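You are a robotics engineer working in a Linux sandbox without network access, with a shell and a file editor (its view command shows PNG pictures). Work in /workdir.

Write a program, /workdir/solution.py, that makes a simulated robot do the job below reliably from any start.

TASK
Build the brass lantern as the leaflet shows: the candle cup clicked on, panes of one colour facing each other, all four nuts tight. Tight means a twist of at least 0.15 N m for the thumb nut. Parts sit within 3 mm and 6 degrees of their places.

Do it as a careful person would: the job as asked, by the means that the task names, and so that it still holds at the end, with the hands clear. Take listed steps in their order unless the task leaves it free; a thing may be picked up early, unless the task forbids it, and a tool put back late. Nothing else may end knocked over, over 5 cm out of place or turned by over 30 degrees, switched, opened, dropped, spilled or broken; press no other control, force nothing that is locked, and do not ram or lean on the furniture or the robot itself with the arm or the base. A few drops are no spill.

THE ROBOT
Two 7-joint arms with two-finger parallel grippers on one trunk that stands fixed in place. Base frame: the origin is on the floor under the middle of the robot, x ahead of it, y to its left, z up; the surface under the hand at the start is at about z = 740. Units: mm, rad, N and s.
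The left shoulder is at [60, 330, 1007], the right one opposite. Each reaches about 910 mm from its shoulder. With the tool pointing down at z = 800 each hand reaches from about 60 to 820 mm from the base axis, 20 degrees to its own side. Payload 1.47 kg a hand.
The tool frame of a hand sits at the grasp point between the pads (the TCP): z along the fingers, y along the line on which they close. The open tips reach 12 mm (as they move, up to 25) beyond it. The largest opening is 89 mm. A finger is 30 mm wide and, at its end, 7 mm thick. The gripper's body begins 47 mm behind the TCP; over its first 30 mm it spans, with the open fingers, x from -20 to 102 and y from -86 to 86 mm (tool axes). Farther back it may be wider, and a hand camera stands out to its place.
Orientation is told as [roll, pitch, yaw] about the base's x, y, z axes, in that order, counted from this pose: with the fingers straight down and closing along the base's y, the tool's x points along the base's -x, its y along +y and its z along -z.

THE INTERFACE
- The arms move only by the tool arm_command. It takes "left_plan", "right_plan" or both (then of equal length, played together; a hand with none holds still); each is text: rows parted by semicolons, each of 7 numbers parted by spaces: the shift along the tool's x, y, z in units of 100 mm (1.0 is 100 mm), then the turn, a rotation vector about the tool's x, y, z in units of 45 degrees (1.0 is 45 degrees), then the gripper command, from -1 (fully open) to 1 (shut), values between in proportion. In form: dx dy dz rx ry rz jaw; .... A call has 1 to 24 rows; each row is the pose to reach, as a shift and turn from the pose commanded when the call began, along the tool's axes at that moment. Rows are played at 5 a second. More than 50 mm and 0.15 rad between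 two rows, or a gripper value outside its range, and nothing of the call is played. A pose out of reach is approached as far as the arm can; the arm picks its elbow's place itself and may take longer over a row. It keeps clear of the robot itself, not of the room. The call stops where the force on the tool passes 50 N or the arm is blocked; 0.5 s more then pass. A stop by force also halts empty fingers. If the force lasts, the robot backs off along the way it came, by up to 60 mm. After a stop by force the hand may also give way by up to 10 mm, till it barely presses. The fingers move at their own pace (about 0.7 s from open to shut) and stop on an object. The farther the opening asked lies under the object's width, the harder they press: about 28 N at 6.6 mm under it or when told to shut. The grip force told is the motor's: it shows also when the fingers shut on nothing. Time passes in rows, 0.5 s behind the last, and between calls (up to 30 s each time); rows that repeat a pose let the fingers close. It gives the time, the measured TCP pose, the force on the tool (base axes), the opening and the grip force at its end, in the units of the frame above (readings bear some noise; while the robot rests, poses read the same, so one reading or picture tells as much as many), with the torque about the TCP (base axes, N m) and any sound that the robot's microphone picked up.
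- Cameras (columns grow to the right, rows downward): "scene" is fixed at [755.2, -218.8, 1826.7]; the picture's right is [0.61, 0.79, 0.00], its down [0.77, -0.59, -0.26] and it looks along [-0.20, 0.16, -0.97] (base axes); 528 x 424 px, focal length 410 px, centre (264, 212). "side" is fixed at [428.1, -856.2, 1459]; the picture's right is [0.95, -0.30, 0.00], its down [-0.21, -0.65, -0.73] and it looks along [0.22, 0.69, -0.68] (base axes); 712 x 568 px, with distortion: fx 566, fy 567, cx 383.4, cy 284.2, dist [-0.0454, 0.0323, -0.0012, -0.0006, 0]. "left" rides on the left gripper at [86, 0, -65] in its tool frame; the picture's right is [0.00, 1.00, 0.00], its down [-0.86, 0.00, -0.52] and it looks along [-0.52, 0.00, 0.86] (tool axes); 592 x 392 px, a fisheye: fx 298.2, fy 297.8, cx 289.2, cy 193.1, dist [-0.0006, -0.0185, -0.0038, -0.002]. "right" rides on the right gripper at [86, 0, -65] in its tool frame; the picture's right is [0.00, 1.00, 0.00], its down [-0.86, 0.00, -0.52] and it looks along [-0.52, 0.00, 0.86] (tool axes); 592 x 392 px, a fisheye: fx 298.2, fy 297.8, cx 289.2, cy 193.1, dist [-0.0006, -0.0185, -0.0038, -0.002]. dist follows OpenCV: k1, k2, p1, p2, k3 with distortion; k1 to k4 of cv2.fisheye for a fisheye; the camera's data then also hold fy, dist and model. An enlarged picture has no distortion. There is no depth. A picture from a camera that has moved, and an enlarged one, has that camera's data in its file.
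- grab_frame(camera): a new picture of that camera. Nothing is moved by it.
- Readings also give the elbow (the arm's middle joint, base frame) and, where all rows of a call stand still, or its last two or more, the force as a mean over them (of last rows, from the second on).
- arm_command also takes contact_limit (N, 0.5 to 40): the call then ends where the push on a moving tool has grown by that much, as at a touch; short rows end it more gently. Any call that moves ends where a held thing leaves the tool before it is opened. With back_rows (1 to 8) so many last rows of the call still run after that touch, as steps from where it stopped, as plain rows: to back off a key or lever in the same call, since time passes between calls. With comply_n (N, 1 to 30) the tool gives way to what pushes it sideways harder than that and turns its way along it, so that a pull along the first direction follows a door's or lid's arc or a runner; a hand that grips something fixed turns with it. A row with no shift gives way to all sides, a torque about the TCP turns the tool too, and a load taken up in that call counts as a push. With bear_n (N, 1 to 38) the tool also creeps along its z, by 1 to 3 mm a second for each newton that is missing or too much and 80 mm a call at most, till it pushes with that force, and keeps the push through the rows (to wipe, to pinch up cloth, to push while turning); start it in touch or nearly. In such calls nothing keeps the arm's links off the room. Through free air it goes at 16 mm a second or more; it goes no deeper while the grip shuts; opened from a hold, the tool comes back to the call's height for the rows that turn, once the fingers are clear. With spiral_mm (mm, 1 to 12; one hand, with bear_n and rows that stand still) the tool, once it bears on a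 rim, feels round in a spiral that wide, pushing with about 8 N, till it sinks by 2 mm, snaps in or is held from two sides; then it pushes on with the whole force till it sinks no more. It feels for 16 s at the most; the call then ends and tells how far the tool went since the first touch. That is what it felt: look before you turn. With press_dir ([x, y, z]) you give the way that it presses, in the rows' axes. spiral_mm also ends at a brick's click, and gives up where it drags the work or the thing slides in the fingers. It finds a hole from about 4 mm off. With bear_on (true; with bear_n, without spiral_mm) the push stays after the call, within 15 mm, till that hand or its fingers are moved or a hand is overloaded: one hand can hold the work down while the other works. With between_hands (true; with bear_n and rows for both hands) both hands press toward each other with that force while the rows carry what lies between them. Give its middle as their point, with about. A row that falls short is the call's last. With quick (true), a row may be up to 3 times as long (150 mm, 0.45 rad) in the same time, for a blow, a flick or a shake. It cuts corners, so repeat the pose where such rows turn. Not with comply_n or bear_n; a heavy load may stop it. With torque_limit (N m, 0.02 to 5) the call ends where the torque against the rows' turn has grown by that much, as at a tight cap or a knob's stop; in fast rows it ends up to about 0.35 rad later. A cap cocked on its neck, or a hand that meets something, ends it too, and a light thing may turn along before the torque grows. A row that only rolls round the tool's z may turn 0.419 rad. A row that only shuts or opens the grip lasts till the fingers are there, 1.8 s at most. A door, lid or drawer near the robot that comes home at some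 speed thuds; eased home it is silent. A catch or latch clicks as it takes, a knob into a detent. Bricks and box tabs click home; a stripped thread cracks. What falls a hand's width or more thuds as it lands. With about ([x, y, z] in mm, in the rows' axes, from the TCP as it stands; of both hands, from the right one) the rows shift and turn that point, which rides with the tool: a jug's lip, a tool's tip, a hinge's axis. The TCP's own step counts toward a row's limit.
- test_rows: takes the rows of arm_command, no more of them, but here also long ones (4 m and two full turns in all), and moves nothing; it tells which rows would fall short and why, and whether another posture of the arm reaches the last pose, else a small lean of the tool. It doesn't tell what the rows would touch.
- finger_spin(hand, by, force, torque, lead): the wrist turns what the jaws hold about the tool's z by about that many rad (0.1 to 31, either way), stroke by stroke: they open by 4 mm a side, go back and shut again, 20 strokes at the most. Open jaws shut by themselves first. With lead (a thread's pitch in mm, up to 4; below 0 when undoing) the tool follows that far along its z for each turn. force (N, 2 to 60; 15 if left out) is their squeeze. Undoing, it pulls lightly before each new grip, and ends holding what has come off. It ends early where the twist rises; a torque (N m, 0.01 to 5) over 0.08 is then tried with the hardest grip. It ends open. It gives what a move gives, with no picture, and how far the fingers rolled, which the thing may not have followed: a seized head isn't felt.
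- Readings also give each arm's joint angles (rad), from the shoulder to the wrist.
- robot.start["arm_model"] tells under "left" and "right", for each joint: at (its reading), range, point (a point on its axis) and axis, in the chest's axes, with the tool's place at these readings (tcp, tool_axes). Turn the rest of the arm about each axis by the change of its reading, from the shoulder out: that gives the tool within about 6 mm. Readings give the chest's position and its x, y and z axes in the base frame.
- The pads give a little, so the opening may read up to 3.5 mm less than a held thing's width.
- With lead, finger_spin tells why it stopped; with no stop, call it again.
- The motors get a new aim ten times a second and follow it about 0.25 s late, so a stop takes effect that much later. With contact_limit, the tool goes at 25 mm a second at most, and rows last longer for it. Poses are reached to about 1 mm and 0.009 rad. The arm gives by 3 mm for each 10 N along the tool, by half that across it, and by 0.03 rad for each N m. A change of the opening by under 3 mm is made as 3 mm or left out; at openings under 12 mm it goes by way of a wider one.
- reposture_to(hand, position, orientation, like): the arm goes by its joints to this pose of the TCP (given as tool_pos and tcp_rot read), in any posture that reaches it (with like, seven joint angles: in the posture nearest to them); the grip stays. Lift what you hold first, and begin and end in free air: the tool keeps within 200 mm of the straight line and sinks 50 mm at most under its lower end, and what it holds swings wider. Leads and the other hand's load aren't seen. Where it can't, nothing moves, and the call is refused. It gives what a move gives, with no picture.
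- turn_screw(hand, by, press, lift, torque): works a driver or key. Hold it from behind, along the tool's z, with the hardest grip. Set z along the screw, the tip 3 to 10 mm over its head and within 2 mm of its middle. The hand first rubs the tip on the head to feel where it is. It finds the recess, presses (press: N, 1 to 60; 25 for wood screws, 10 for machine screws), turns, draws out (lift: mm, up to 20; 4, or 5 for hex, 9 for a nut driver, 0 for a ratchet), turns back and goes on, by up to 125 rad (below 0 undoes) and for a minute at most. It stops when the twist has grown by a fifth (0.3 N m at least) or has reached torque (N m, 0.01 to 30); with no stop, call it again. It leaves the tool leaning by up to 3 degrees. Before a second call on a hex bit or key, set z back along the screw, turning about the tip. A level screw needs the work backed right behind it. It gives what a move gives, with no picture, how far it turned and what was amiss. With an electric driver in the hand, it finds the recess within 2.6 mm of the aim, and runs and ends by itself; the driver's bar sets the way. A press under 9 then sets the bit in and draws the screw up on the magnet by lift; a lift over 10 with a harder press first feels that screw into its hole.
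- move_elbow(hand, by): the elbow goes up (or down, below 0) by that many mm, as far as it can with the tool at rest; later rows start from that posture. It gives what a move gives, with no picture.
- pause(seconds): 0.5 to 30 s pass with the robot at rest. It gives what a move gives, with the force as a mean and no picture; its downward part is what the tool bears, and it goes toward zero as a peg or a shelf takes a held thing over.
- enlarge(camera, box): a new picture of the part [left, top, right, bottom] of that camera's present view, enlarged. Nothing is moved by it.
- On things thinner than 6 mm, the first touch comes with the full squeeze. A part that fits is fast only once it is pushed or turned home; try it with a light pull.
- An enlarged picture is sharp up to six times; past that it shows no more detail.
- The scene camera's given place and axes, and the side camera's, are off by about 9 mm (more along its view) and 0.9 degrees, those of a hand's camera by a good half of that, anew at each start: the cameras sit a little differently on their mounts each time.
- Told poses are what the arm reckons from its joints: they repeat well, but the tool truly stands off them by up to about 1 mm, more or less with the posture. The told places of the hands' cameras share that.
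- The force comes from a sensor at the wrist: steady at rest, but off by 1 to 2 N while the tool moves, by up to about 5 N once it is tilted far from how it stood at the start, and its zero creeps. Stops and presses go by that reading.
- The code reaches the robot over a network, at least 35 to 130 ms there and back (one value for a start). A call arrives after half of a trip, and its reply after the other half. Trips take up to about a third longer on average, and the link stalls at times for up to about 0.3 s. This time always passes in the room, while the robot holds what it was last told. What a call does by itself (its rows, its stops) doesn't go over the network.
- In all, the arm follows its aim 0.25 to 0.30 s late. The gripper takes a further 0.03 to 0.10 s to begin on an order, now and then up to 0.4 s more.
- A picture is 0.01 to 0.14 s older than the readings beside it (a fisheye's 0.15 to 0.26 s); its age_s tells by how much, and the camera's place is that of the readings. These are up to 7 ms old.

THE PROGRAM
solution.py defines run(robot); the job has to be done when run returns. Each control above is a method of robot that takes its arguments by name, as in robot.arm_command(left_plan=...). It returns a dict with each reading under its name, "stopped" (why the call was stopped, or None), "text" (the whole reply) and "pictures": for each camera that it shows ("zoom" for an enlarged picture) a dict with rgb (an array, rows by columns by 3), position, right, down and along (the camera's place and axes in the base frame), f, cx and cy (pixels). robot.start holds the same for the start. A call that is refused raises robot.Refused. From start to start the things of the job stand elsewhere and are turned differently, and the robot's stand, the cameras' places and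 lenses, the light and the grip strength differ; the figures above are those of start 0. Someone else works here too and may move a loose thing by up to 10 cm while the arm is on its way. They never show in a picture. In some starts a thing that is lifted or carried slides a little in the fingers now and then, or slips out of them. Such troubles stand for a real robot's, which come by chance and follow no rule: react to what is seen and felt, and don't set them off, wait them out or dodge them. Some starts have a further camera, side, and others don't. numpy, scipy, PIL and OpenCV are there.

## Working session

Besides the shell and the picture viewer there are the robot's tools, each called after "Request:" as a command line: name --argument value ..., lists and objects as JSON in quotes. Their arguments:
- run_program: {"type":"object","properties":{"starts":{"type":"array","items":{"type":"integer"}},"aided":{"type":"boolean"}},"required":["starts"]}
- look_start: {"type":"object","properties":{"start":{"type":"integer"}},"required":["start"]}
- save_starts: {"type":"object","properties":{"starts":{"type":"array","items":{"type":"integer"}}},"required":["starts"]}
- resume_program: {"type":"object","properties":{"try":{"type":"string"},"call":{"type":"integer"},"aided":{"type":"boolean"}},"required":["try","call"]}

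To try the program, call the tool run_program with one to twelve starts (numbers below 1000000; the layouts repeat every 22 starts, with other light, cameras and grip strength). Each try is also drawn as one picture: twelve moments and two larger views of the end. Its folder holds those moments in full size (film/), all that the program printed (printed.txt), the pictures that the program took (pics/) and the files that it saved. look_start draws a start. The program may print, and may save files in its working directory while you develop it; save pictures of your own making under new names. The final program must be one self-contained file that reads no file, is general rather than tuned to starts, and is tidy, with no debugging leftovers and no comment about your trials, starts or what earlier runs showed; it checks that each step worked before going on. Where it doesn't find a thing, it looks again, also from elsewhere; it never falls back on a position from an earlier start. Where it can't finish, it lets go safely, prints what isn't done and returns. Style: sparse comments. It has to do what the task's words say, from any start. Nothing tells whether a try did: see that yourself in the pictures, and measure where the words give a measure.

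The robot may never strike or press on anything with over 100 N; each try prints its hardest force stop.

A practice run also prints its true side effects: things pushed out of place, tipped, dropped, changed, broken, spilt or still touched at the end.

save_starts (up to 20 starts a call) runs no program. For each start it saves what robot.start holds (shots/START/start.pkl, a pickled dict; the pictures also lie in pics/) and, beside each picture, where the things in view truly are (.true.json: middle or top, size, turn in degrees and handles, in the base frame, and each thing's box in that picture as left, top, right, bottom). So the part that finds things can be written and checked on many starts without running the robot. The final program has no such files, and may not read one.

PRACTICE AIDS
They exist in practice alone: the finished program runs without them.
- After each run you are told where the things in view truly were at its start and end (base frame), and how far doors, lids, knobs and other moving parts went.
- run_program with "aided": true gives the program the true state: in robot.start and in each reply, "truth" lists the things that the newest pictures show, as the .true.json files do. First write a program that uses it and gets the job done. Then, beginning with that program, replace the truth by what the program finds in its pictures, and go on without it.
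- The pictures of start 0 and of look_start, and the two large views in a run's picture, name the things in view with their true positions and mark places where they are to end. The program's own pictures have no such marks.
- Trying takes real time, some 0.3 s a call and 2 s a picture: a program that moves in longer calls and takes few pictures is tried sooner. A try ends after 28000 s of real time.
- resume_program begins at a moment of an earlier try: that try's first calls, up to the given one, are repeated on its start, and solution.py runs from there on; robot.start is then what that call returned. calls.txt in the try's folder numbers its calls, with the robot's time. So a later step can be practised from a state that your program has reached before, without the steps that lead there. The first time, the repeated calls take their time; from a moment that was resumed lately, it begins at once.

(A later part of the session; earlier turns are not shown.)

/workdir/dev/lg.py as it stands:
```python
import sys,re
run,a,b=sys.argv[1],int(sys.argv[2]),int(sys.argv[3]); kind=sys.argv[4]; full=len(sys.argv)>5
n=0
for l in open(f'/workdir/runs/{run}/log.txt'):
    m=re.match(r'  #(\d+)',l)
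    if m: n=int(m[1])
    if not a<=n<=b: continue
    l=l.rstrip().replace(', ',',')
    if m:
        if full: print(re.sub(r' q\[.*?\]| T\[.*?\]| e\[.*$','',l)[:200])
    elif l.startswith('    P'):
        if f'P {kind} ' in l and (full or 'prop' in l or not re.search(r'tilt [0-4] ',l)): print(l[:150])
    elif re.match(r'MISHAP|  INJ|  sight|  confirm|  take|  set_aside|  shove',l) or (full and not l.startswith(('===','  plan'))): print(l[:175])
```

```bash
cd /workdir; python3 dev/lg.py 025_start76 566 592 nut f | cut -c1-200; echo; python3 dev/lg.py 025_start75 116 142 candle f | cut -c1-200
```

```text
  #567 1624s/3188 r arm_c n4  -> [566.5,-550.5,829.8] F[-0.2,0.1,0.6] op41.1/0.1 
  sight nut [567.5,-551.0,740.9] R[-0.3,-0.3,-0.0] scores [0.75,0.75,0.43,0.36]
  #569 1626s/3191 r arm_c n2  -> [567.0,-551.0,814.9] F[-0.3,-0.3,0.6] op41.1/0.1 
  #570 1629s/3194 r arm_c n8 {'contact_limit': 4} -> [567.3,-550.7,774.6] F[-0.4,0.0,0.5] op41.1/0.0 
  feel -> -0.3309252287270592 3.4s
  #571 1630s/3196 r arm_c n1  -> [567.3,-550.7,774.4] F[-0.6,0.1,0.6] op24.9/24.9 
  close_in -> None 6.9s
  take -> ('right','[0.0,-0.0,34.0] R[173.9,-46.6,0.0]') 22.9s
  #572 1632s/3198 r arm_c n4  -> [566.7,-550.8,809.7] F[-0.2,0.1,0.1] op24.9/24.1 
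  #573 1635s/3205 r arm_c n13  -> [609.1,-212.4,833.9] F[-0.1,-0.3,0.0] op24.9/24.7 
  #574 1639s/3209 r arm_c n13  -> [630.1,-38.8,939.8] F[-0.4,0.1,0.0] op24.9/24.9 
  lantern [566.4,-8.8,741.6] R[-0.0,-0.0,20.4] score 0.55 step [0.9,0.4,1.0] [-0.03,-0.03,0.22] truth d[-0.5,-1.5,0.5] yaw -70.0 tilt 0 z[740.0,892.0]
  lantern [563.9,-9.7,740.8] R[0.0,0.1,20.1] score 0.58 step [-2.4,-0.1,-0.7] [0.03,0.09,-0.23] truth d[0.3,-0.8,1.6] yaw -70.0 tilt 0 z[740.0,892.0]
  load score [0.65,0.64] step [-0.37,0.03,-0.04] [0.06,-0.08,0.0] doubt [0.27,0.06,0.27] [0.25,0.34,0.0]
  #578 1641s/3217 r arm_c n2  -> [631.0,-37.4,934.1] F[-0.4,-0.3,-0.1] op24.9/25.2 
  #579 1643s/3221 r arm_c n6 {'contact_limit': 12} -> [631.7,-37.6,924.4] F[-3.7,-1.8,8.9] op24.9/25.0 
  feel -> 6.817298459244904 3.7s
  !! lower the nut didn't go in
MISHAP 579 try 1 the nut didn't go in
  #580 1645s/3227 r arm_c n7  -> [631.1,-37.5,996.6] F[-0.2,-0.2,0.0] op24.9/24.9 
  take -> ('right','[-0.4,0.0,34.0] R[-173.8,46.6,-0.1]') 0.0s
  #581 1648s/3231 r arm_c n6  -> [630.9,-37.5,941.5] F[-0.4,-0.1,-0.2] op24.9/24.9 
  lantern [566.5,-9.2,741.2] R[0.0,-0.1,20.1] score 0.57 step [-0.2,-0.7,-0.4] [-0.0,-0.05,-0.24] truth d[0.4,0.5,1.6] yaw -70.0 tilt 0 z[740.0,892.0]
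  lantern [564.2,-10.4,740.8] R[0.0,0.1,20.0] score 0.56 step [-2.3,-0.4,-0.4] [0.03,0.09,-0.18] truth d[0.4,-0.2,1.2] yaw -70.0 tilt 0 z[740.0,892.0]
  load score [0.68,0.68] step [-0.27,-0.04,-0.77] [-0.15,2.36,0.0] doubt [0.22,0.06,0.21] [0.24,0.34,0.0]
  #585 1650s/3239 r arm_c n2  -> [631.4,-38.4,932.4] F[-0.2,-0.2,0.1] op24.9/24.9 
  #586 1652s/3244 r arm_c n6 {'contact_limit': 12} -> [631.4,-38.8,917.7] F[-1.4,-0.7,3.0] op24.9/24.8 
  feel -> 1.3418624942089874 4.2s
  lower -> None 4.2s
  #587 1713s/3345 r finge n1 {'by': 16,'lead': 1.0,'torque': 0.3} -> [631.0,-38.0,914.9] F[-0.3,-0.3,0.3] op37.5/0.1 ['fingers rolled: 16.005','strokes: 7']
  #588 1774s/3455 r finge n1 {'by': 16,'lead': 1.0,'torque': 0.3} -> [631.3,-38.4,911.7] F[-0.3,-0.2,0.1] op37.5/0.0 ['fingers rolled: 16.005','strokes: 7']
  #589 1776s/3456 r arm_c n2  -> [631.2,-38.6,915.2] F[-0.2,-0.1,0.3] op40.5/0.0 
  #590 1836s/3573 r finge n1 {'by': 16,'lead': 1.0,'torque': 0.3} -> [632.3,-38.8,914.2] F[-0.2,0.0,0.2] op38.1/0.0 ['fingers rolled: 9.791','strokes: 7']
  #591 1878s/3664 r finge n1 {'by': 16,'lead': 1.0,'torque': 0.3} -> [631.0,-38.0,914.6] F[0.0,0.0,0.1] op37.2/0.0 ['fingers rolled: 3.665','strokes: 5','stopped: the twist at the wrist rose to the to
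  screw_down -> True 420.3s
  #592 1879s/3665 r arm_c n1  -> [631.0,-38.0,914.7] F[-0.1,-0.1,0.1] op41.1/0.0 

  #117 297s/1089 r arm_c n2  -> [602.1,-170.3,847.6] F[0.2,0.2,0.1] op36.8/0.0 
  #118 300s/1091 r arm_c n8 {'contact_limit': 4} -> [602.2,-169.6,808.2] F[0.5,-0.1,0.3] op36.8/0.1 
  feel -> -0.25727787178413103 2.2s
  #119 301s/1093 r arm_c n1  -> [602.3,-169.7,808.5] F[0.4,-0.3,0.6] op20.8/28.0 
  close_in -> None 5.3s
  take -> ('right','[0.0,-0.0,59.1] R[178.5,23.5,0.0]') 10.5s
  #120 302s/1095 r arm_c n4  -> [602.3,-169.3,843.4] F[0.7,-0.2,0.0] op20.8/27.8 
  #121 306s/1098 r arm_c n13  -> [572.4,-20.8,965.2] F[0.4,0.0,0.1] op20.8/28.6 
  lantern [573.2,-19.9,740.3] R[0.0,-0.1,52.0] score 0.62 step [0.5,-0.3,0.1] [-0.02,-0.11,0.02] truth d[-1.4,-0.2,0.2] yaw 142.0 tilt 0 z[740.0,892.0]
  lantern [572.8,-20.5,739.5] R[-0.0,-0.1,52.0] score 0.58 step [-0.7,0.0,-0.7] [-0.08,-0.12,-0.04] truth d[-0.9,-0.0,0.3] yaw 142.0 tilt 0 z[740.0,892.0]
  load score [0.53,0.53] step [-0.35,0.07,0.26] [-0.23,0.02,0.0] doubt [0.11,0.07,0.12] [0.18,0.19,0.0]
  RELERR candle [-0.2,0.8,-0.2] tilt 1 est 0.4
  #124 308s/1103 r arm_c n1  -> [573.5,-19.5,965.6] F[0.1,-0.4,0.1] op20.8/27.9 
  #125 314s/1108 r arm_c n5 {'contact_limit': 4} -> [573.3,-19.6,864.0] F[0.0,-0.5,0.2] op20.8/27.9 
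  lantern [572.7,-19.6,740.3] R[0.0,-0.1,52.0] score 0.65 step [-0.1,0.6,0.1] [-0.02,-0.14,-0.02] truth d[-0.9,-0.0,0.3] yaw 142.0 tilt 0 z[740.0,892.0]
  #127 315s/1111 r arm_c n2  -> [573.5,-19.2,858.0] F[0.7,-0.1,0.3] op20.8/27.5 
  #128 317s/1113 r arm_c n6 {'contact_limit': 20} -> [573.9,-19.1,848.3] F[-4.9,-4.3,17.1] op20.8/27.5 
  feel -> 10.628012771276797 2.4s
  !! lower the candle didn't go in
MISHAP 128 try 1 the candle didn't go in
  #129 320s/1116 r arm_c n11  -> [572.8,-19.5,965.8] F[0.0,-0.4,0.0] op20.8/27.8 
  take -> ('right','[-0.3,0.3,59.3] R[178.2,23.5,-0.1]') 0.0s
  #130 322s/1118 r arm_c n4  -> [572.8,-19.6,965.7] F[0.1,-0.4,0.1] op20.8/27.5 
  lantern [572.9,-19.8,740.3] R[0.0,-0.1,52.0] score 0.61 step [0.1,-0.3,-0.1] [-0.03,-0.12,0.02] truth d[-1.4,0.2,0.3] yaw 142.0 tilt 0 z[740.0,892.0]
  lantern [572.9,-20.6,739.5] R[-0.0,-0.1,52.0] score 0.59 step [-0.6,-0.4,-0.8] [-0.08,-0.11,-0.05] truth d[-1.2,0.1,0.3] yaw 142.0 tilt 0 z[740.0,892.0]
  load score [0.54,0.53] step [-0.1,-0.11,-0.06] [0.08,0.27,0.0] doubt [0.12,0.07,0.13] [0.16,0.19,0.0]
  RELERR candle [0.1,0.6,-0.9] tilt 0 est 0.3
  #133 324s/1123 r arm_c n1  -> [573.8,-20.0,965.7] F[-0.1,0.0,0.1] op20.8/28.2 
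  #134 329s/1127 r arm_c n5 {'contact_limit': 4} -> [573.3,-19.6,864.7] F[0.2,0.0,0.2] op20.8/28.2 
  lantern [572.8,-19.8,740.2] R[0.1,-0.1,52.0] score 0.63 step [-0.1,0.1,-0.1] [-0.0,-0.14,-0.03] truth d[-1.2,0.1,0.3] yaw 142.0 tilt 0 z[740.0,892.0]
  #136 331s/1131 r arm_c n2  -> [572.9,-20.3,857.2] F[0.3,-0.1,0.0] op20.8/27.9 
  #137 333s/1133 r arm_c n6 {'contact_limit': 20} -> [573.5,-19.9,837.4] F[0.2,-0.5,-0.1] op20.8/28.1 
  feel -> -0.056377433178792576 2.4s
  #138 335s/1135 r arm_c n3 {'contact_limit': 5} -> [573.3,-19.9,835.2] F[0.0,-0.3,0.6] op20.8/28.1 ['stopped in row 3']
  feel -> 4.743622566820595 1.6s
  lower -> None 4.0s
  #139 336s/1136 r arm_c n1  -> [573.3,-19.9,835.2] F[0.3,-0.1,0.2] op36.4/0.0 
  #140 338s/1137 r arm_c n6  -> [573.6,-19.5,931.1] F[0.4,-0.6,0.6] op36.4/0.1 
  lantern [572.9,-19.7,739.6] R[-0.0,-0.1,52.0] score 0.63 step [0.3,0.0,-0.6] [-0.06,-0.1,0.0] truth d[-1.4,0.1,0.2] yaw 142.0 tilt 0 z[740.0,892.0]
  lantern [572.9,-20.6,739.5] R[-0.0,-0.1,52.0] score 0.60 step [-0.4,-0.5,-0.7] [-0.08,-0.11,-0.03] truth d[-1.4,0.1,0.2] yaw 142.0 tilt 0 z[740.0,892.0]
  confirm candle [0.81] best 0.81 [0.1,0.3,0.2] R[-0.0,0.0,0.0] n [105,112] truth d[-0.4,-0.9,0.2] yaw -58.0 tilt 0 z[776.0,836.0]
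STEP 2 fit_next ()
MOVED belief post [-41.8,52.5,0.0]
```

```bash
cd /workdir; python3 dev/lg.py 025_start74 478 505 nut f | cut -c1-200; echo; python3 dev/lg.py 025_start83 400 580 pane | cut -c1-200 | head -40
```

```text
  #478 1410s/3068 r arm_c n6  -> [638.0,12.5,988.6] F[-0.1,-0.6,-0.2] op40.8/0.0 
  #480 1415s/3078 l arm_c n18  -> [368.3,229.7,1039.9] F[1.0,-1.3,0.7] op18.9/0.1 
  lantern [568.3,2.2,741.0] R[0.1,-0.2,54.2] score 0.57 step [-0.6,0.0,-0.7] [-0.03,-0.16,0.12] truth d[-0.5,0.5,1.8] yaw 144.0 tilt 0 z[740.0,892.0]
  lantern [567.8,1.5,739.6] R[-0.1,0.0,53.9] score 0.60 step [-1.0,0.1,-2.2] [-0.03,0.06,-0.17] truth d[-0.5,0.5,1.8] yaw 144.0 tilt 0 z[740.0,892.0]
  confirm nut [0.54,0.54,0.54,0.06] best 0.54 [-0.4,-0.5,0.4] R[-0.0,0.0,0.0] n [164,159]
STEP 17 fit_next ()
  #482 1421s/3088 r arm_c n24  -> [650.4,-552.5,831.3] F[-0.1,-0.6,0.2] op40.8/0.0 
  !! sight the nut is not where it was
  sight nut [649.2,-551.3,740.6] R[-0.0,-0.4,135.1] scores [0.0,0.0,0.0,0.0]
  !! take the nut is not where it was
MISHAP 483 try 1 the nut is not where it was
  #484 1426s/3094 r arm_c n13  -> [640.3,-568.2,877.9] F[-0.5,-0.5,0.2] op88.8/0.2 
  #485 1429s/3098 r arm_c n13  -> [630.7,-583.3,911.5] F[0.0,-0.8,0.0] op88.8/0.2 
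  #487 1434s/3104 r arm_c n19  -> [654.4,-558.8,914.9] F[-0.1,-0.6,0.2] op88.8/0.0 
  #489 1439s/3112 r arm_c n20  -> [658.5,-548.7,914.6] F[-0.3,-0.5,0.2] op88.8/0.2 
  #491 1444s/3118 r arm_c n19  -> [656.4,-514.3,910.7] F[-0.4,-0.5,0.3] op88.8/0.0 
  #493 1454s/3135 r arm_c n20  -> [679.7,-584.0,911.8] F[-0.3,-0.6,0.1] op88.8/0.0 
  #494 1458s/3140 r arm_c n20  -> [699.5,-644.0,912.4] F[-0.6,-0.4,0.3] op88.8/0.0 
  #496 1464s/3147 r arm_c n21  -> [705.2,-621.9,914.6] F[-0.4,-0.7,0.3] op88.8/0.0 
  #498 1469s/3154 r arm_c n21  -> [718.6,-603.0,913.1] F[-0.3,-0.6,0.4] op88.8/0.1 
  inspect [711.0,-624.0,758.0] [('nut','',1.08,0.69,'t0'),('nut','p',0.97,0.65,'t0'),('nut','p',0.65,0.23,'t59'),('nut','p',0.64,0.22,'t56'),('nut','p',0.61,0.29,'t60'),('nut'
  register post 36.6s
    P nut brass  [751.2,-287.0,761.6] 0.41 tilt 90
    P nut brass  [710.6,-624.4,758.4] 0.69 tilt 0
    missing []
  !! take no grasp suits the nut
  #500 1475s/3164 r arm_c n15  -> [716.8,-412.3,868.1] F[-0.5,-1.0,0.9] op40.8/0.0 
  #501 1478s/3169 r arm_c n15  -> [716.3,-266.3,828.2] F[-0.3,-0.8,0.7] op40.8/0.0 
  sight nut [765.2,-295.9,763.0] R[52.1,-91.5,-91.0] scores [0.53,0.53,0.52,0.32]
  #503 1480s/3173 r arm_c n2  -> [723.0,-270.8,816.3] F[-0.4,-0.6,0.5] op40.8/0.0 
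  #504 1484s/3177 r arm_c n8 {'contact_limit': 4} -> [740.4,-281.5,780.8] F[-0.6,-0.8,0.8] op40.8/0.1 
  feel -> -1.1672271940396954 3.9s
  #505 1485s/3179 r arm_c n1  -> [740.4,-281.1,781.1] F[-0.3,-0.6,1.0] op24.3/26.6 
  close_in -> None 8.3s
  take -> ('right','[-15.6,0.0,31.0] R[-90.7,90.7,-52.4]') 22.3s

  take -> ('left','[-5.2,-0.0,72.4] R[179.8,0.0,7.9]') 6.2s
  confirm pane [0.63] best 0.63 [-0.0,-0.4,-0.1] R[-0.2,0.0,-0.3] n [75,113] truth d[-0.0,0.9,1.2] yaw 65.0 tilt 0 z[800.0,872.0]
MISHAP 425 try 1 the pane had to be pushed free
    P pane orange  [518.5,386.9,748.3] 0.76 tilt 79 truth d[-0.5,0.9,0.3] yaw -93.0 tilt 101 z[739.0,756.0]
MISHAP 446 try 2 the pane had to be pushed free
    P pane orange  [518.8,386.8,748.4] 0.72 tilt 80 truth d[-0.2,0.8,0.4] yaw -93.0 tilt 101 z[739.0,756.0]
MISHAP 470 try 3 the pane had to be pushed free
    P pane orange  [518.7,387.2,748.0] 0.70 tilt 80 truth d[-0.3,0.2,-0.0] yaw -93.0 tilt 101 z[739.0,756.0]
MISHAP 493 try 4 the pane had to be pushed free
    P pane orange  [518.9,386.8,748.4] 0.68 tilt 80 truth d[-1.1,-0.2,0.4] yaw -93.0 tilt 101 z[739.0,756.0]
MISHAP 517 try 5 the pane had to be pushed free
    P pane orange  [518.9,387.0,748.3] 0.64 tilt 79 truth d[-1.1,0.0,0.3] yaw -93.0 tilt 101 z[739.0,756.0]
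MISHAP 539 try 6 the pane had to be pushed free
    P pane orange  [519.7,387.2,748.6] 0.65 tilt 80 truth d[-0.3,0.2,0.6] yaw -93.0 tilt 101 z[739.0,756.0]
MISHAP 564 try 7 the pane had to be pushed free
```

```bash
cd /workdir; awk '/SHOVE pre/,/SHOVE fail/' runs/025_start83/log.txt | grep -v "^  plan\|!!" | sed -E 's/ T\[[^]]*\]//; s/ q\[[^]]*\]//; s/ e\[.*\] / /' | cut -c1-170 | head -60; ls runs/025_start83/d4[46]*
```

```text
SHOVE pre 420 pane [513.2, 376.4, 749.1] truth d[2.2, -0.6, 2.1] yaw -95.0 tilt 99 z[739.0, 754.0]
  #421 975s/2160 l arm_c n18  -> [529.6, 178.9, 868.2] F[0.2, -0.9, -0.7] op0.0/22.7  e[-0.6, -0.3, -0.4][-0.3, 0.09, 0.07]
  #422 980s/2163 l arm_c n18  -> [453.1, 325.9, 802.8] F[0.0, -0.6, -0.7] op0.0/23.0  e[-1.9, -1.1, -0.6][-0.16, 0.01, 0.17]
  #423 983s/2165 l arm_c n8 {'contact_limit': 3} -> [454.6, 327.0, 763.8] F[0.1, -0.6, -0.6] op0.0/22.5  e[-0.4, -0.0, 0.4][-0.16, 0.01, 0.17]
  feel -> 0.45098155826566705 2.0s
  #424 984s/2166 l arm_c n13 {'contact_limit': 3} -> [464.6, 335.5, 764.1] F[-0.7, -0.8, 0.9] op0.0/22.9 ['stopped in row 5'] e[-56.0, -47.2, 0.1][-0.09, -0.07, 0.17]
  #425 986s/2167 l arm_c n4  -> [464.3, 335.9, 807.2] F[0.1, -0.5, -0.5] op0.0/22.8  e[-0.3, 0.4, -0.2][-0.07, 0.09, 0.0]
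SHOVE fail 425 pane [513.2, 376.4, 749.1] truth d[-5.8, -9.6, 1.1] yaw -93.0 tilt 101 z[739.0, 756.0]
SHOVE pre 442 pane [518.5, 386.9, 748.3] truth d[-0.5, 0.9, 0.3] yaw -93.0 tilt 101 z[739.0, 756.0]
  #443 1042s/2212 l arm_c n17  -> [458.2, 364.7, 803.4] F[-0.1, -1.0, -0.5] op0.0/22.9  e[-0.2, -1.0, 0.0][-0.2, 0.05, 0.12]
  #444 1045s/2214 l arm_c n8 {'contact_limit': 3} -> [458.3, 365.7, 763.4] F[0.0, -0.8, -0.5] op0.0/23.5  e[-0.1, 0.0, 0.0][-0.2, 0.05, 0.12]
  feel -> 0.041318928419811614 1.9s
  #445 1046s/2215 l arm_c n11 {'contact_limit': 3} -> [464.0, 367.3, 764.5] F[-1.1, -1.0, 1.7] op0.0/22.6 ['stopped in row 4'] e[-56.6, -20.3, 0.5][-0.2, 0.05, 0.12]
  #446 1048s/2216 l arm_c n4  -> [463.2, 367.2, 806.9] F[0.1, -1.0, -0.6] op0.0/23.1  e[-0.8, -0.1, -0.5][-0.0, 0.0, 0.0]
SHOVE fail 446 pane [518.5, 386.9, 748.3] truth d[-0.5, 0.9, 0.3] yaw -93.0 tilt 101 z[739.0, 756.0]
SHOVE pre 466 pane [518.8, 386.8, 748.4] truth d[-0.2, 0.8, 0.4] yaw -93.0 tilt 101 z[739.0, 756.0]
  #467 1113s/2272 l arm_c n17  -> [457.8, 365.1, 803.1] F[0.3, -1.2, -0.3] op0.0/20.0  e[-0.8, -0.6, -0.3][0.07, 0.15, 0.33]
  #468 1116s/2274 l arm_c n8 {'contact_limit': 3} -> [458.5, 365.5, 763.1] F[0.2, -0.9, -0.4] op0.0/19.7  e[-0.1, -0.2, -0.3][0.07, 0.15, 0.33]
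  feel -> -0.25748448978181393 1.8s
  #469 1118s/2275 l arm_c n11 {'contact_limit': 3} -> [464.8, 368.2, 765.0] F[0.1, -1.0, -0.4] op0.0/20.0 ['stopped in row 4'] e[-56.1, -19.3, 1.0][0.11, 0.04, 0.33]
  #470 1119s/2276 l arm_c n4  -> [464.0, 367.6, 806.1] F[0.2, -1.1, -0.5] op0.0/19.6  e[-0.8, -0.6, -1.3][-0.04, 0.11, -0.0]
SHOVE fail 470 pane [518.8, 386.8, 748.4] truth d[-0.2, -0.2, 0.4] yaw -93.0 tilt 101 z[739.0, 756.0]
SHOVE pre 489 pane [518.7, 387.2, 748.0] truth d[-0.3, 0.2, -0.0] yaw -93.0 tilt 101 z[739.0, 756.0]
  #490 1181s/2324 l arm_c n17  -> [458.1, 365.8, 803.8] F[0.2, -1.0, -0.6] op0.0/22.7  e[-0.4, -0.2, 0.4][-0.15, 0.07, -0.05]
  #491 1184s/2326 l arm_c n8 {'contact_limit': 3} -> [458.3, 366.4, 763.0] F[-0.2, -0.9, -0.6] op0.0/22.8  e[-0.2, 0.4, -0.4][-0.15, 0.07, -0.05]
  feel -> -0.3587377102691177 1.9s
  #492 1186s/2327 l arm_c n11 {'contact_limit': 3} -> [464.0, 368.4, 764.6] F[-0.2, -1.3, 0.1] op0.0/22.8 ['stopped in row 4'] e[-56.8, -19.5, 0.6][-0.15, 0.07, -0.05]
  #493 1187s/2329 l arm_c n4  -> [464.0, 367.6, 806.5] F[0.1, -0.9, -0.5] op0.0/22.7  e[0.0, -0.8, -0.9][-0.0, 0.0, 0.0]
SHOVE fail 493 pane [518.7, 387.2, 748.0] truth d[-1.3, 0.2, -0.0] yaw -93.0 tilt 101 z[739.0, 756.0]
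SHOVE pre 513 pane [518.9, 386.8, 748.4] truth d[-1.1, -0.2, 0.4] yaw -93.0 tilt 101 z[739.0, 756.0]
  #514 1246s/2396 l arm_c n17  -> [458.8, 365.6, 803.5] F[0.0, -0.9, -0.4] op0.0/22.0  e[0.1, -0.2, 0.1][0.0, 0.0, -0.3]
  #515 1249s/2398 l arm_c n8 {'contact_limit': 3} -> [458.7, 365.8, 763.1] F[0.0, -1.0, -0.7] op0.0/22.3  e[0.0, 0.0, -0.3][0.0, 0.0, -0.3]
  feel -> -0.25864168454401976 2.0s
  #516 1251s/2400 l arm_c n11 {'contact_limit': 3} -> [463.9, 367.5, 764.6] F[-0.4, -1.0, 1.2] op0.0/22.2 ['stopped in row 3'] e[-57.0, -20.1, 0.6][0.02, -0.05, -0.3]
  #517 1252s/2401 l arm_c n4  -> [463.2, 367.3, 806.3] F[0.1, -0.9, -0.6] op0.0/23.1  e[-0.7, -0.2, -1.1][-0.02, 0.05, 0.0]
SHOVE fail 517 pane [518.9, 386.8, 748.4] truth d[-1.1, -0.2, 0.4] yaw -93.0 tilt 101 z[739.0, 756.0]
SHOVE pre 535 pane [518.9, 387.0, 748.3] truth d[-1.1, 0.0, 0.3] yaw -93.0 tilt 101 z[739.0, 756.0]
  #536 1309s/2454 l arm_c n17  -> [458.7, 365.5, 803.4] F[0.0, -0.9, -0.5] op0.0/22.6  e[-0.0, -0.5, 0.0][0.11, 0.04, 0.23]
  #537 1312s/2457 l arm_c n8 {'contact_limit': 3} -> [458.3, 366.1, 763.3] F[-0.1, -0.9, -0.5] op0.0/22.6  e[-0.4, 0.1, -0.1][0.11, 0.04, 0.23]
  feel -> -0.05896415530147675 3.3s
  #538 1313s/2459 l arm_c n11 {'contact_limit': 3} -> [464.4, 368.1, 764.6] F[-1.4, -0.8, 3.1] op0.0/22.5 ['stopped in row 4'] e[-56.6, -19.7, 0.6][0.15, -0.07, 0.23]
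  #539 1315s/2461 l arm_c n4  -> [464.0, 367.1, 806.6] F[-0.2, -0.8, -0.4] op0.0/22.2  e[-0.4, -1.0, -0.8][-0.04, 0.11, -0.0]
SHOVE fail 539 pane [518.9, 387.0, 748.3] truth d[-1.1, 0.0, 0.3] yaw -93.0 tilt 101 z[739.0, 756.0]
SHOVE pre 559 pane [519.7, 387.2, 748.6] truth d[-0.3, 0.2, 0.6] yaw -93.0 tilt 101 z[739.0, 756.0]
  #560 1370s/2537 l arm_c n20  -> [520.7, 360.9, 854.3] F[-0.1, -0.7, -0.3] op0.0/19.9  e[0.8, 0.5, 0.0][-0.2, -0.18, -0.08]
  #561 1375s/2543 l arm_c n19  -> [516.2, 321.2, 803.5] F[-0.2, -0.7, -0.3] op0.0/20.1  e[0.2, -1.0, 0.1][0.11, -0.01, -0.01]
  #562 1378s/2547 l arm_c n8 {'contact_limit': 3} -> [516.5, 322.4, 764.5] F[-0.1, -0.7, -0.3] op0.0/19.6 ['stopped in row 8'] e[0.5, 0.2, 1.1][0.11, -0.01, -0.01]
  feel -> 1.140956058809368 4.7s
  #563 1385s/2559 l arm_c n21 {'contact_limit': 3} -> [524.8, 467.7, 765.2] F[-0.2, -0.8, -0.4] op0.0/19.7  e[-0.1, -0.5, 0.1][0.0, -0.0, 0.0]
  #564 1387s/2561 l arm_c n4  -> [524.5, 467.9, 806.9] F[-0.1, -0.7, -0.4] op0.0/19.6  e[-0.3, 0.2, -0.5][0.0, -0.0, 0.0]
SHOVE fail 564 pane [519.7, 387.2, 748.6] truth d[1.7, -139.8, 6.6] yaw -91.0 tilt 90 z[740.0, 743.0]
runs/025_start83/d442_inspect.jpg
runs/025_start83/d466_inspect.jpg
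```

```bash
cd /workdir; awk '/INJECTED drop of nut/,0' runs/025_start83/log.txt | grep -v "^  plan\|!!\|^  #\|lantern \[\|    P [^n]" | cut -c1-190 | head -120
```

```text
  INJECTED drop of nut [589.1, -366.1, 834.9]
MISHAP 664 try 1 the nut slipped out of the fingers
=== saved m664 call 664 time 1745.0 real 3252 cpu 209 rss 448
=== saved reg675 call 675 time 1769.4 real 3283 cpu 209 rss 448
  inspect [622.0, -469.0, 753.0] [('nut', '', 0.83, 0.29, 't144'), ('nut', 'p', 0.57, 0.2, 't1')] 
  inspect [896.0, -314.0, 752.0] [('nut', '', 0.43, -0.2, 't90')] 
  inspect [891.0, -291.0, 754.0] [('nut', '', 0.42, -0.09, 't144'), ('nut', 'p', 0.42, -0.2, 't160'), ('nut', 'p', 0.41, -0.15, 't148'), ('nut', 'p', 0.41, -0.16, 't151'), ('nut', 'p', 0.41,
  inspect [885.0, -245.0, 752.0] [('nut', '', 0.4, 0.07, 't90')] 
  inspect [865.0, -295.0, 785.0] [('nut', 'p', 0.36, -0.06, 't149'), ('nut', 'p', 0.36, -0.06, 't149'), ('nut', 'p', 0.35, -0.1, 't129')] 
  inspect [890.0, -270.0, 753.0] [('nut', '', 0.36, -0.02, 't90')] 
  inspect [841.0, -325.0, 807.0] [('nut', 'p', 0.34, 0.08, 't139')] 
  register post 198.1s
    P nut brass  [666.3, -274.2, 763.3] 0.43 tilt 90 
    P nut brass  [717.1, -246.4, 763.4] 0.44 tilt 90 
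    missing [('nut', 'brass', 1)]
=== saved reg755 call 755 time 1995.3 real 3583 cpu 222 rss 448
  inspect [623.0, -470.0, 754.0] [('nut', '', 0.96, 0.29, 't144'), ('nut', 'p', 0.61, 0.22, 't1')] 
  inspect [891.0, -292.0, 754.0] [('nut', '', 0.45, -0.09, 't144'), ('nut', 'p', 0.39, -0.14, 't146')] 
  inspect [885.0, -245.0, 752.0] [('nut', '', 0.45, 0.06, 't90'), ('nut', 'p', 0.32, 0.01, 't88')] 
  inspect [892.0, -276.0, 768.0] [('nut', 'p', 0.37, -0.12, 't136')] 
  inspect [887.0, -312.0, 753.0] [('nut', '', 0.36, -0.05, 't90')] 
  register post 152.8s
    P nut brass  [666.4, -274.3, 763.6] 0.37 tilt 90 
    P nut brass  [717.1, -246.3, 763.5] 0.35 tilt 90 
    missing [('nut', 'brass', 1)]
=== saved reg818 call 818 time 2180.1 real 3811 cpu 243 rss 448
  inspect [626.0, -467.0, 755.0] [('nut', '', 0.98, 0.29, 't0'), ('nut', 'p', 0.65, 0.22, 't1')] 
  inspect [667.0, -273.0, 763.0] [('nut', '', 0.66, 0.54, 't90'), ('nut', 'p', 0.57, 0.5, 't90')] 
  inspect [718.0, -245.0, 764.0] [('nut', '', 0.64, 0.54, 't90'), ('nut', 'p', 0.57, 0.49, 't89')] 
  inspect [892.0, -280.0, 765.0] [('nut', 'p', 0.49, -0.1, 't131'), ('nut', '', 0.42, -0.09, 't144'), ('nut', 'p', 0.36, -0.1, 't129'), ('nut', 'p', 0.34, -0.1, 't128'), ('nut', 'p', 0.34, -
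  inspect [885.0, -245.0, 751.0] [('nut', '', 0.45, 0.06, 't90')] 
  register post 102.1s
    P nut brass  [666.6, -273.0, 763.4] 0.54 tilt 90 
    P nut brass  [717.7, -245.3, 763.8] 0.54 tilt 90 
    missing [('nut', 'brass', 1)]
  sight nut [661.8, -288.8, 762.6] R[18.4, 117.6, 117.8] scores [0.56, 0.57, 0.56, 0.24] 
  feel -> -0.3500149009408347 1.7s
  close_in -> None 3.7s
  take -> ('right', '[-15.6, 0.0, 31.0] R[-90.7, 90.7, -52.4]') 7.4s
  load score [0.73, 0.73] step [-0.17, 0.04, 0.2] [-0.01, -0.21, 0.06] doubt [0.24, 0.06, 0.21] [0.28, 0.49, 0.35]
  feel -> 3.6159690178164596 3.0s
  set_aside -> None 29.2s
  sight nut [668.5, 138.1, 741.7] R[-0.1, -0.2, 0.0] scores [0.68, 0.68, 0.38, 0.26] 
  sight nut [668.3, 138.4, 741.1] R[-0.1, -0.2, -0.0] scores [0.66, 0.66, 0.35, 0.36] 
  feel -> 0.1780367091671242 1.8s
  close_in -> None 3.5s
  take -> ('left', '[-0.0, -0.0, 34.0] R[166.3, -68.9, -0.0]') 16.8s
  load score [0.55, 0.55] step [-0.02, 0.06, 0.6] [-0.0, 0.18, 0.0] doubt [0.19, 0.06, 0.17] [0.25, 0.4, 0.0]
  feel -> 1.2363455388682898 2.4s
  lower -> None 2.4s
  screw_down -> True 186.3s
  confirm nut [0.5, 0.5, 0.5, 0.07] best 0.50 [-0.7, -0.5, 0.7] R[0.1, -0.0, -0.0] n [165, 152] 
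STEP 17 fit_next ()
=== saved fit17 call 890 time 2525.9 real 4169 cpu 274 rss 466
  sight nut [717.8, -261.9, 762.5] R[0.5, 127.0, 127.1] scores [0.53, 0.53, 0.53, 0.26] 
  feel -> -0.5356945240527053 1.7s
  close_in -> None 3.6s
  take -> ('right', '[-15.6, 0.0, 31.0] R[-90.7, 90.7, -52.4]') 15.6s
  load score [0.64, 0.64] step [-0.02, 0.08, 0.16] [-0.04, -0.23, 0.05] doubt [0.25, 0.06, 0.23] [0.28, 0.5, 0.36]
  feel -> 4.089506107597742 2.4s
  set_aside -> None 28.7s
  sight nut [691.9, -256.1, 750.3] R[-0.7, -0.2, 179.7] scores [0.65, 0.65, 0.31, 0.34] 
  feel -> -0.16807047566048058 2.0s
  close_in -> None 4.1s
  take -> ('right', '[-0.0, 0.0, 34.0] R[0.0, 180.0, 0.0]') 10.6s
  load score [0.61, 0.62] step [0.03, 0.08, -0.04] [-0.01, 0.17, 0.0] doubt [0.19, 0.06, 0.18] [0.25, 0.36, 0.0]
  feel -> 1.6812869307730272 2.4s
  lower -> None 2.4s
  screw_down -> True 203.5s
  confirm nut [0.62, 0.62, 0.62, 0.06] best 0.62 [-0.2, -0.1, 0.0] R[0.0, 0.0, 0.0] n [164, 160] 
STEP 18 fit_next ()
=== saved fit18 call 926 time 2751.9 real 4436 cpu 276 rss 466
=== saved reg955 call 955 time 2827.6 real 4495 cpu 277 rss 466
  inspect [623.0, -470.0, 754.0] [('nut', '', 0.93, 0.29, 't144'), ('nut', 'p', 0.55, 0.22, 't2')] 
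  inspect [883.0, -285.0, 777.0] [('nut', 'p', 0.45, -0.12, 't132'), ('nut', 'p', 0.42, -0.12, 't128')] 
  inspect [891.0, -291.0, 754.0] [('nut', '', 0.43, -0.08, 't144')] 
  inspect [885.0, -244.0, 752.0] [('nut', '', 0.42, 0.07, 't90')] 
  inspect [888.0, -313.0, 752.0] [('nut', '', 0.34, -0.07, 't90')] 
  register post 98.6s
    missing [('nut', 'brass', 1)]
=== saved reg1020 call 1020 time 3017.2 real 4660 cpu 299 rss 466
  inspect [625.0, -467.0, 753.0] [('nut', '', 0.95, 0.27, 't143'), ('nut', 'p', 0.59, 0.2, 't0')] 
  inspect [892.0, -279.0, 767.0] [('nut', 'p', 0.46, -0.12, 't128'), ('nut', 'p', 0.45, -0.12, 't127'), ('nut', 'p', 0.45, -0.15, 't138'), ('nut', 'p', 0.44, -0.12, 't128'), ('nut', 'p', 0.4
  inspect [885.0, -245.0, 752.0] [('nut', '', 0.43, 0.06, 't90'), ('nut', 'p', 0.36, -0.08, 't145')] 
  inspect [891.0, -291.0, 754.0] [('nut', '', 0.43, -0.08, 't143')] 
  register post 95.9s
    missing [('nut', 'brass', 1)]
Traceback (most recent call last):
  File "solution.py", line 2476, in run
    try: _run(robot)
         ~~~~^^^^^^^
  File "solution.py", line 2247, in run
    stage()
    ~~~~~^^
  File "solution.py", line 2224, in build
    self.persist(self.fit_next)
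    ~~~~~~~~~~~~^^^^^^^^^^^^^^^
  File "solution.py", line 2470, in _p2
    try: return _ps(self,*a)
                ~~~^^^^^^^^^
  File "solution.py", line 2302, in g
    try: r=f(self,*a,**k)
           ~^^^^^^^^^^^^^
  File "solution.py", line 2210, in persist
    self.recover(trouble)
    ~~~~~~~~~~~~^^^^^^^^^
  File "solution.py", line 2464, in _quiet
    if NCALL[0]>950: raise RuntimeError('call cap')
                     ^^^^^^^^^^^^^^^^^^^^^^^^^^^^^^
RuntimeError: call cap
```

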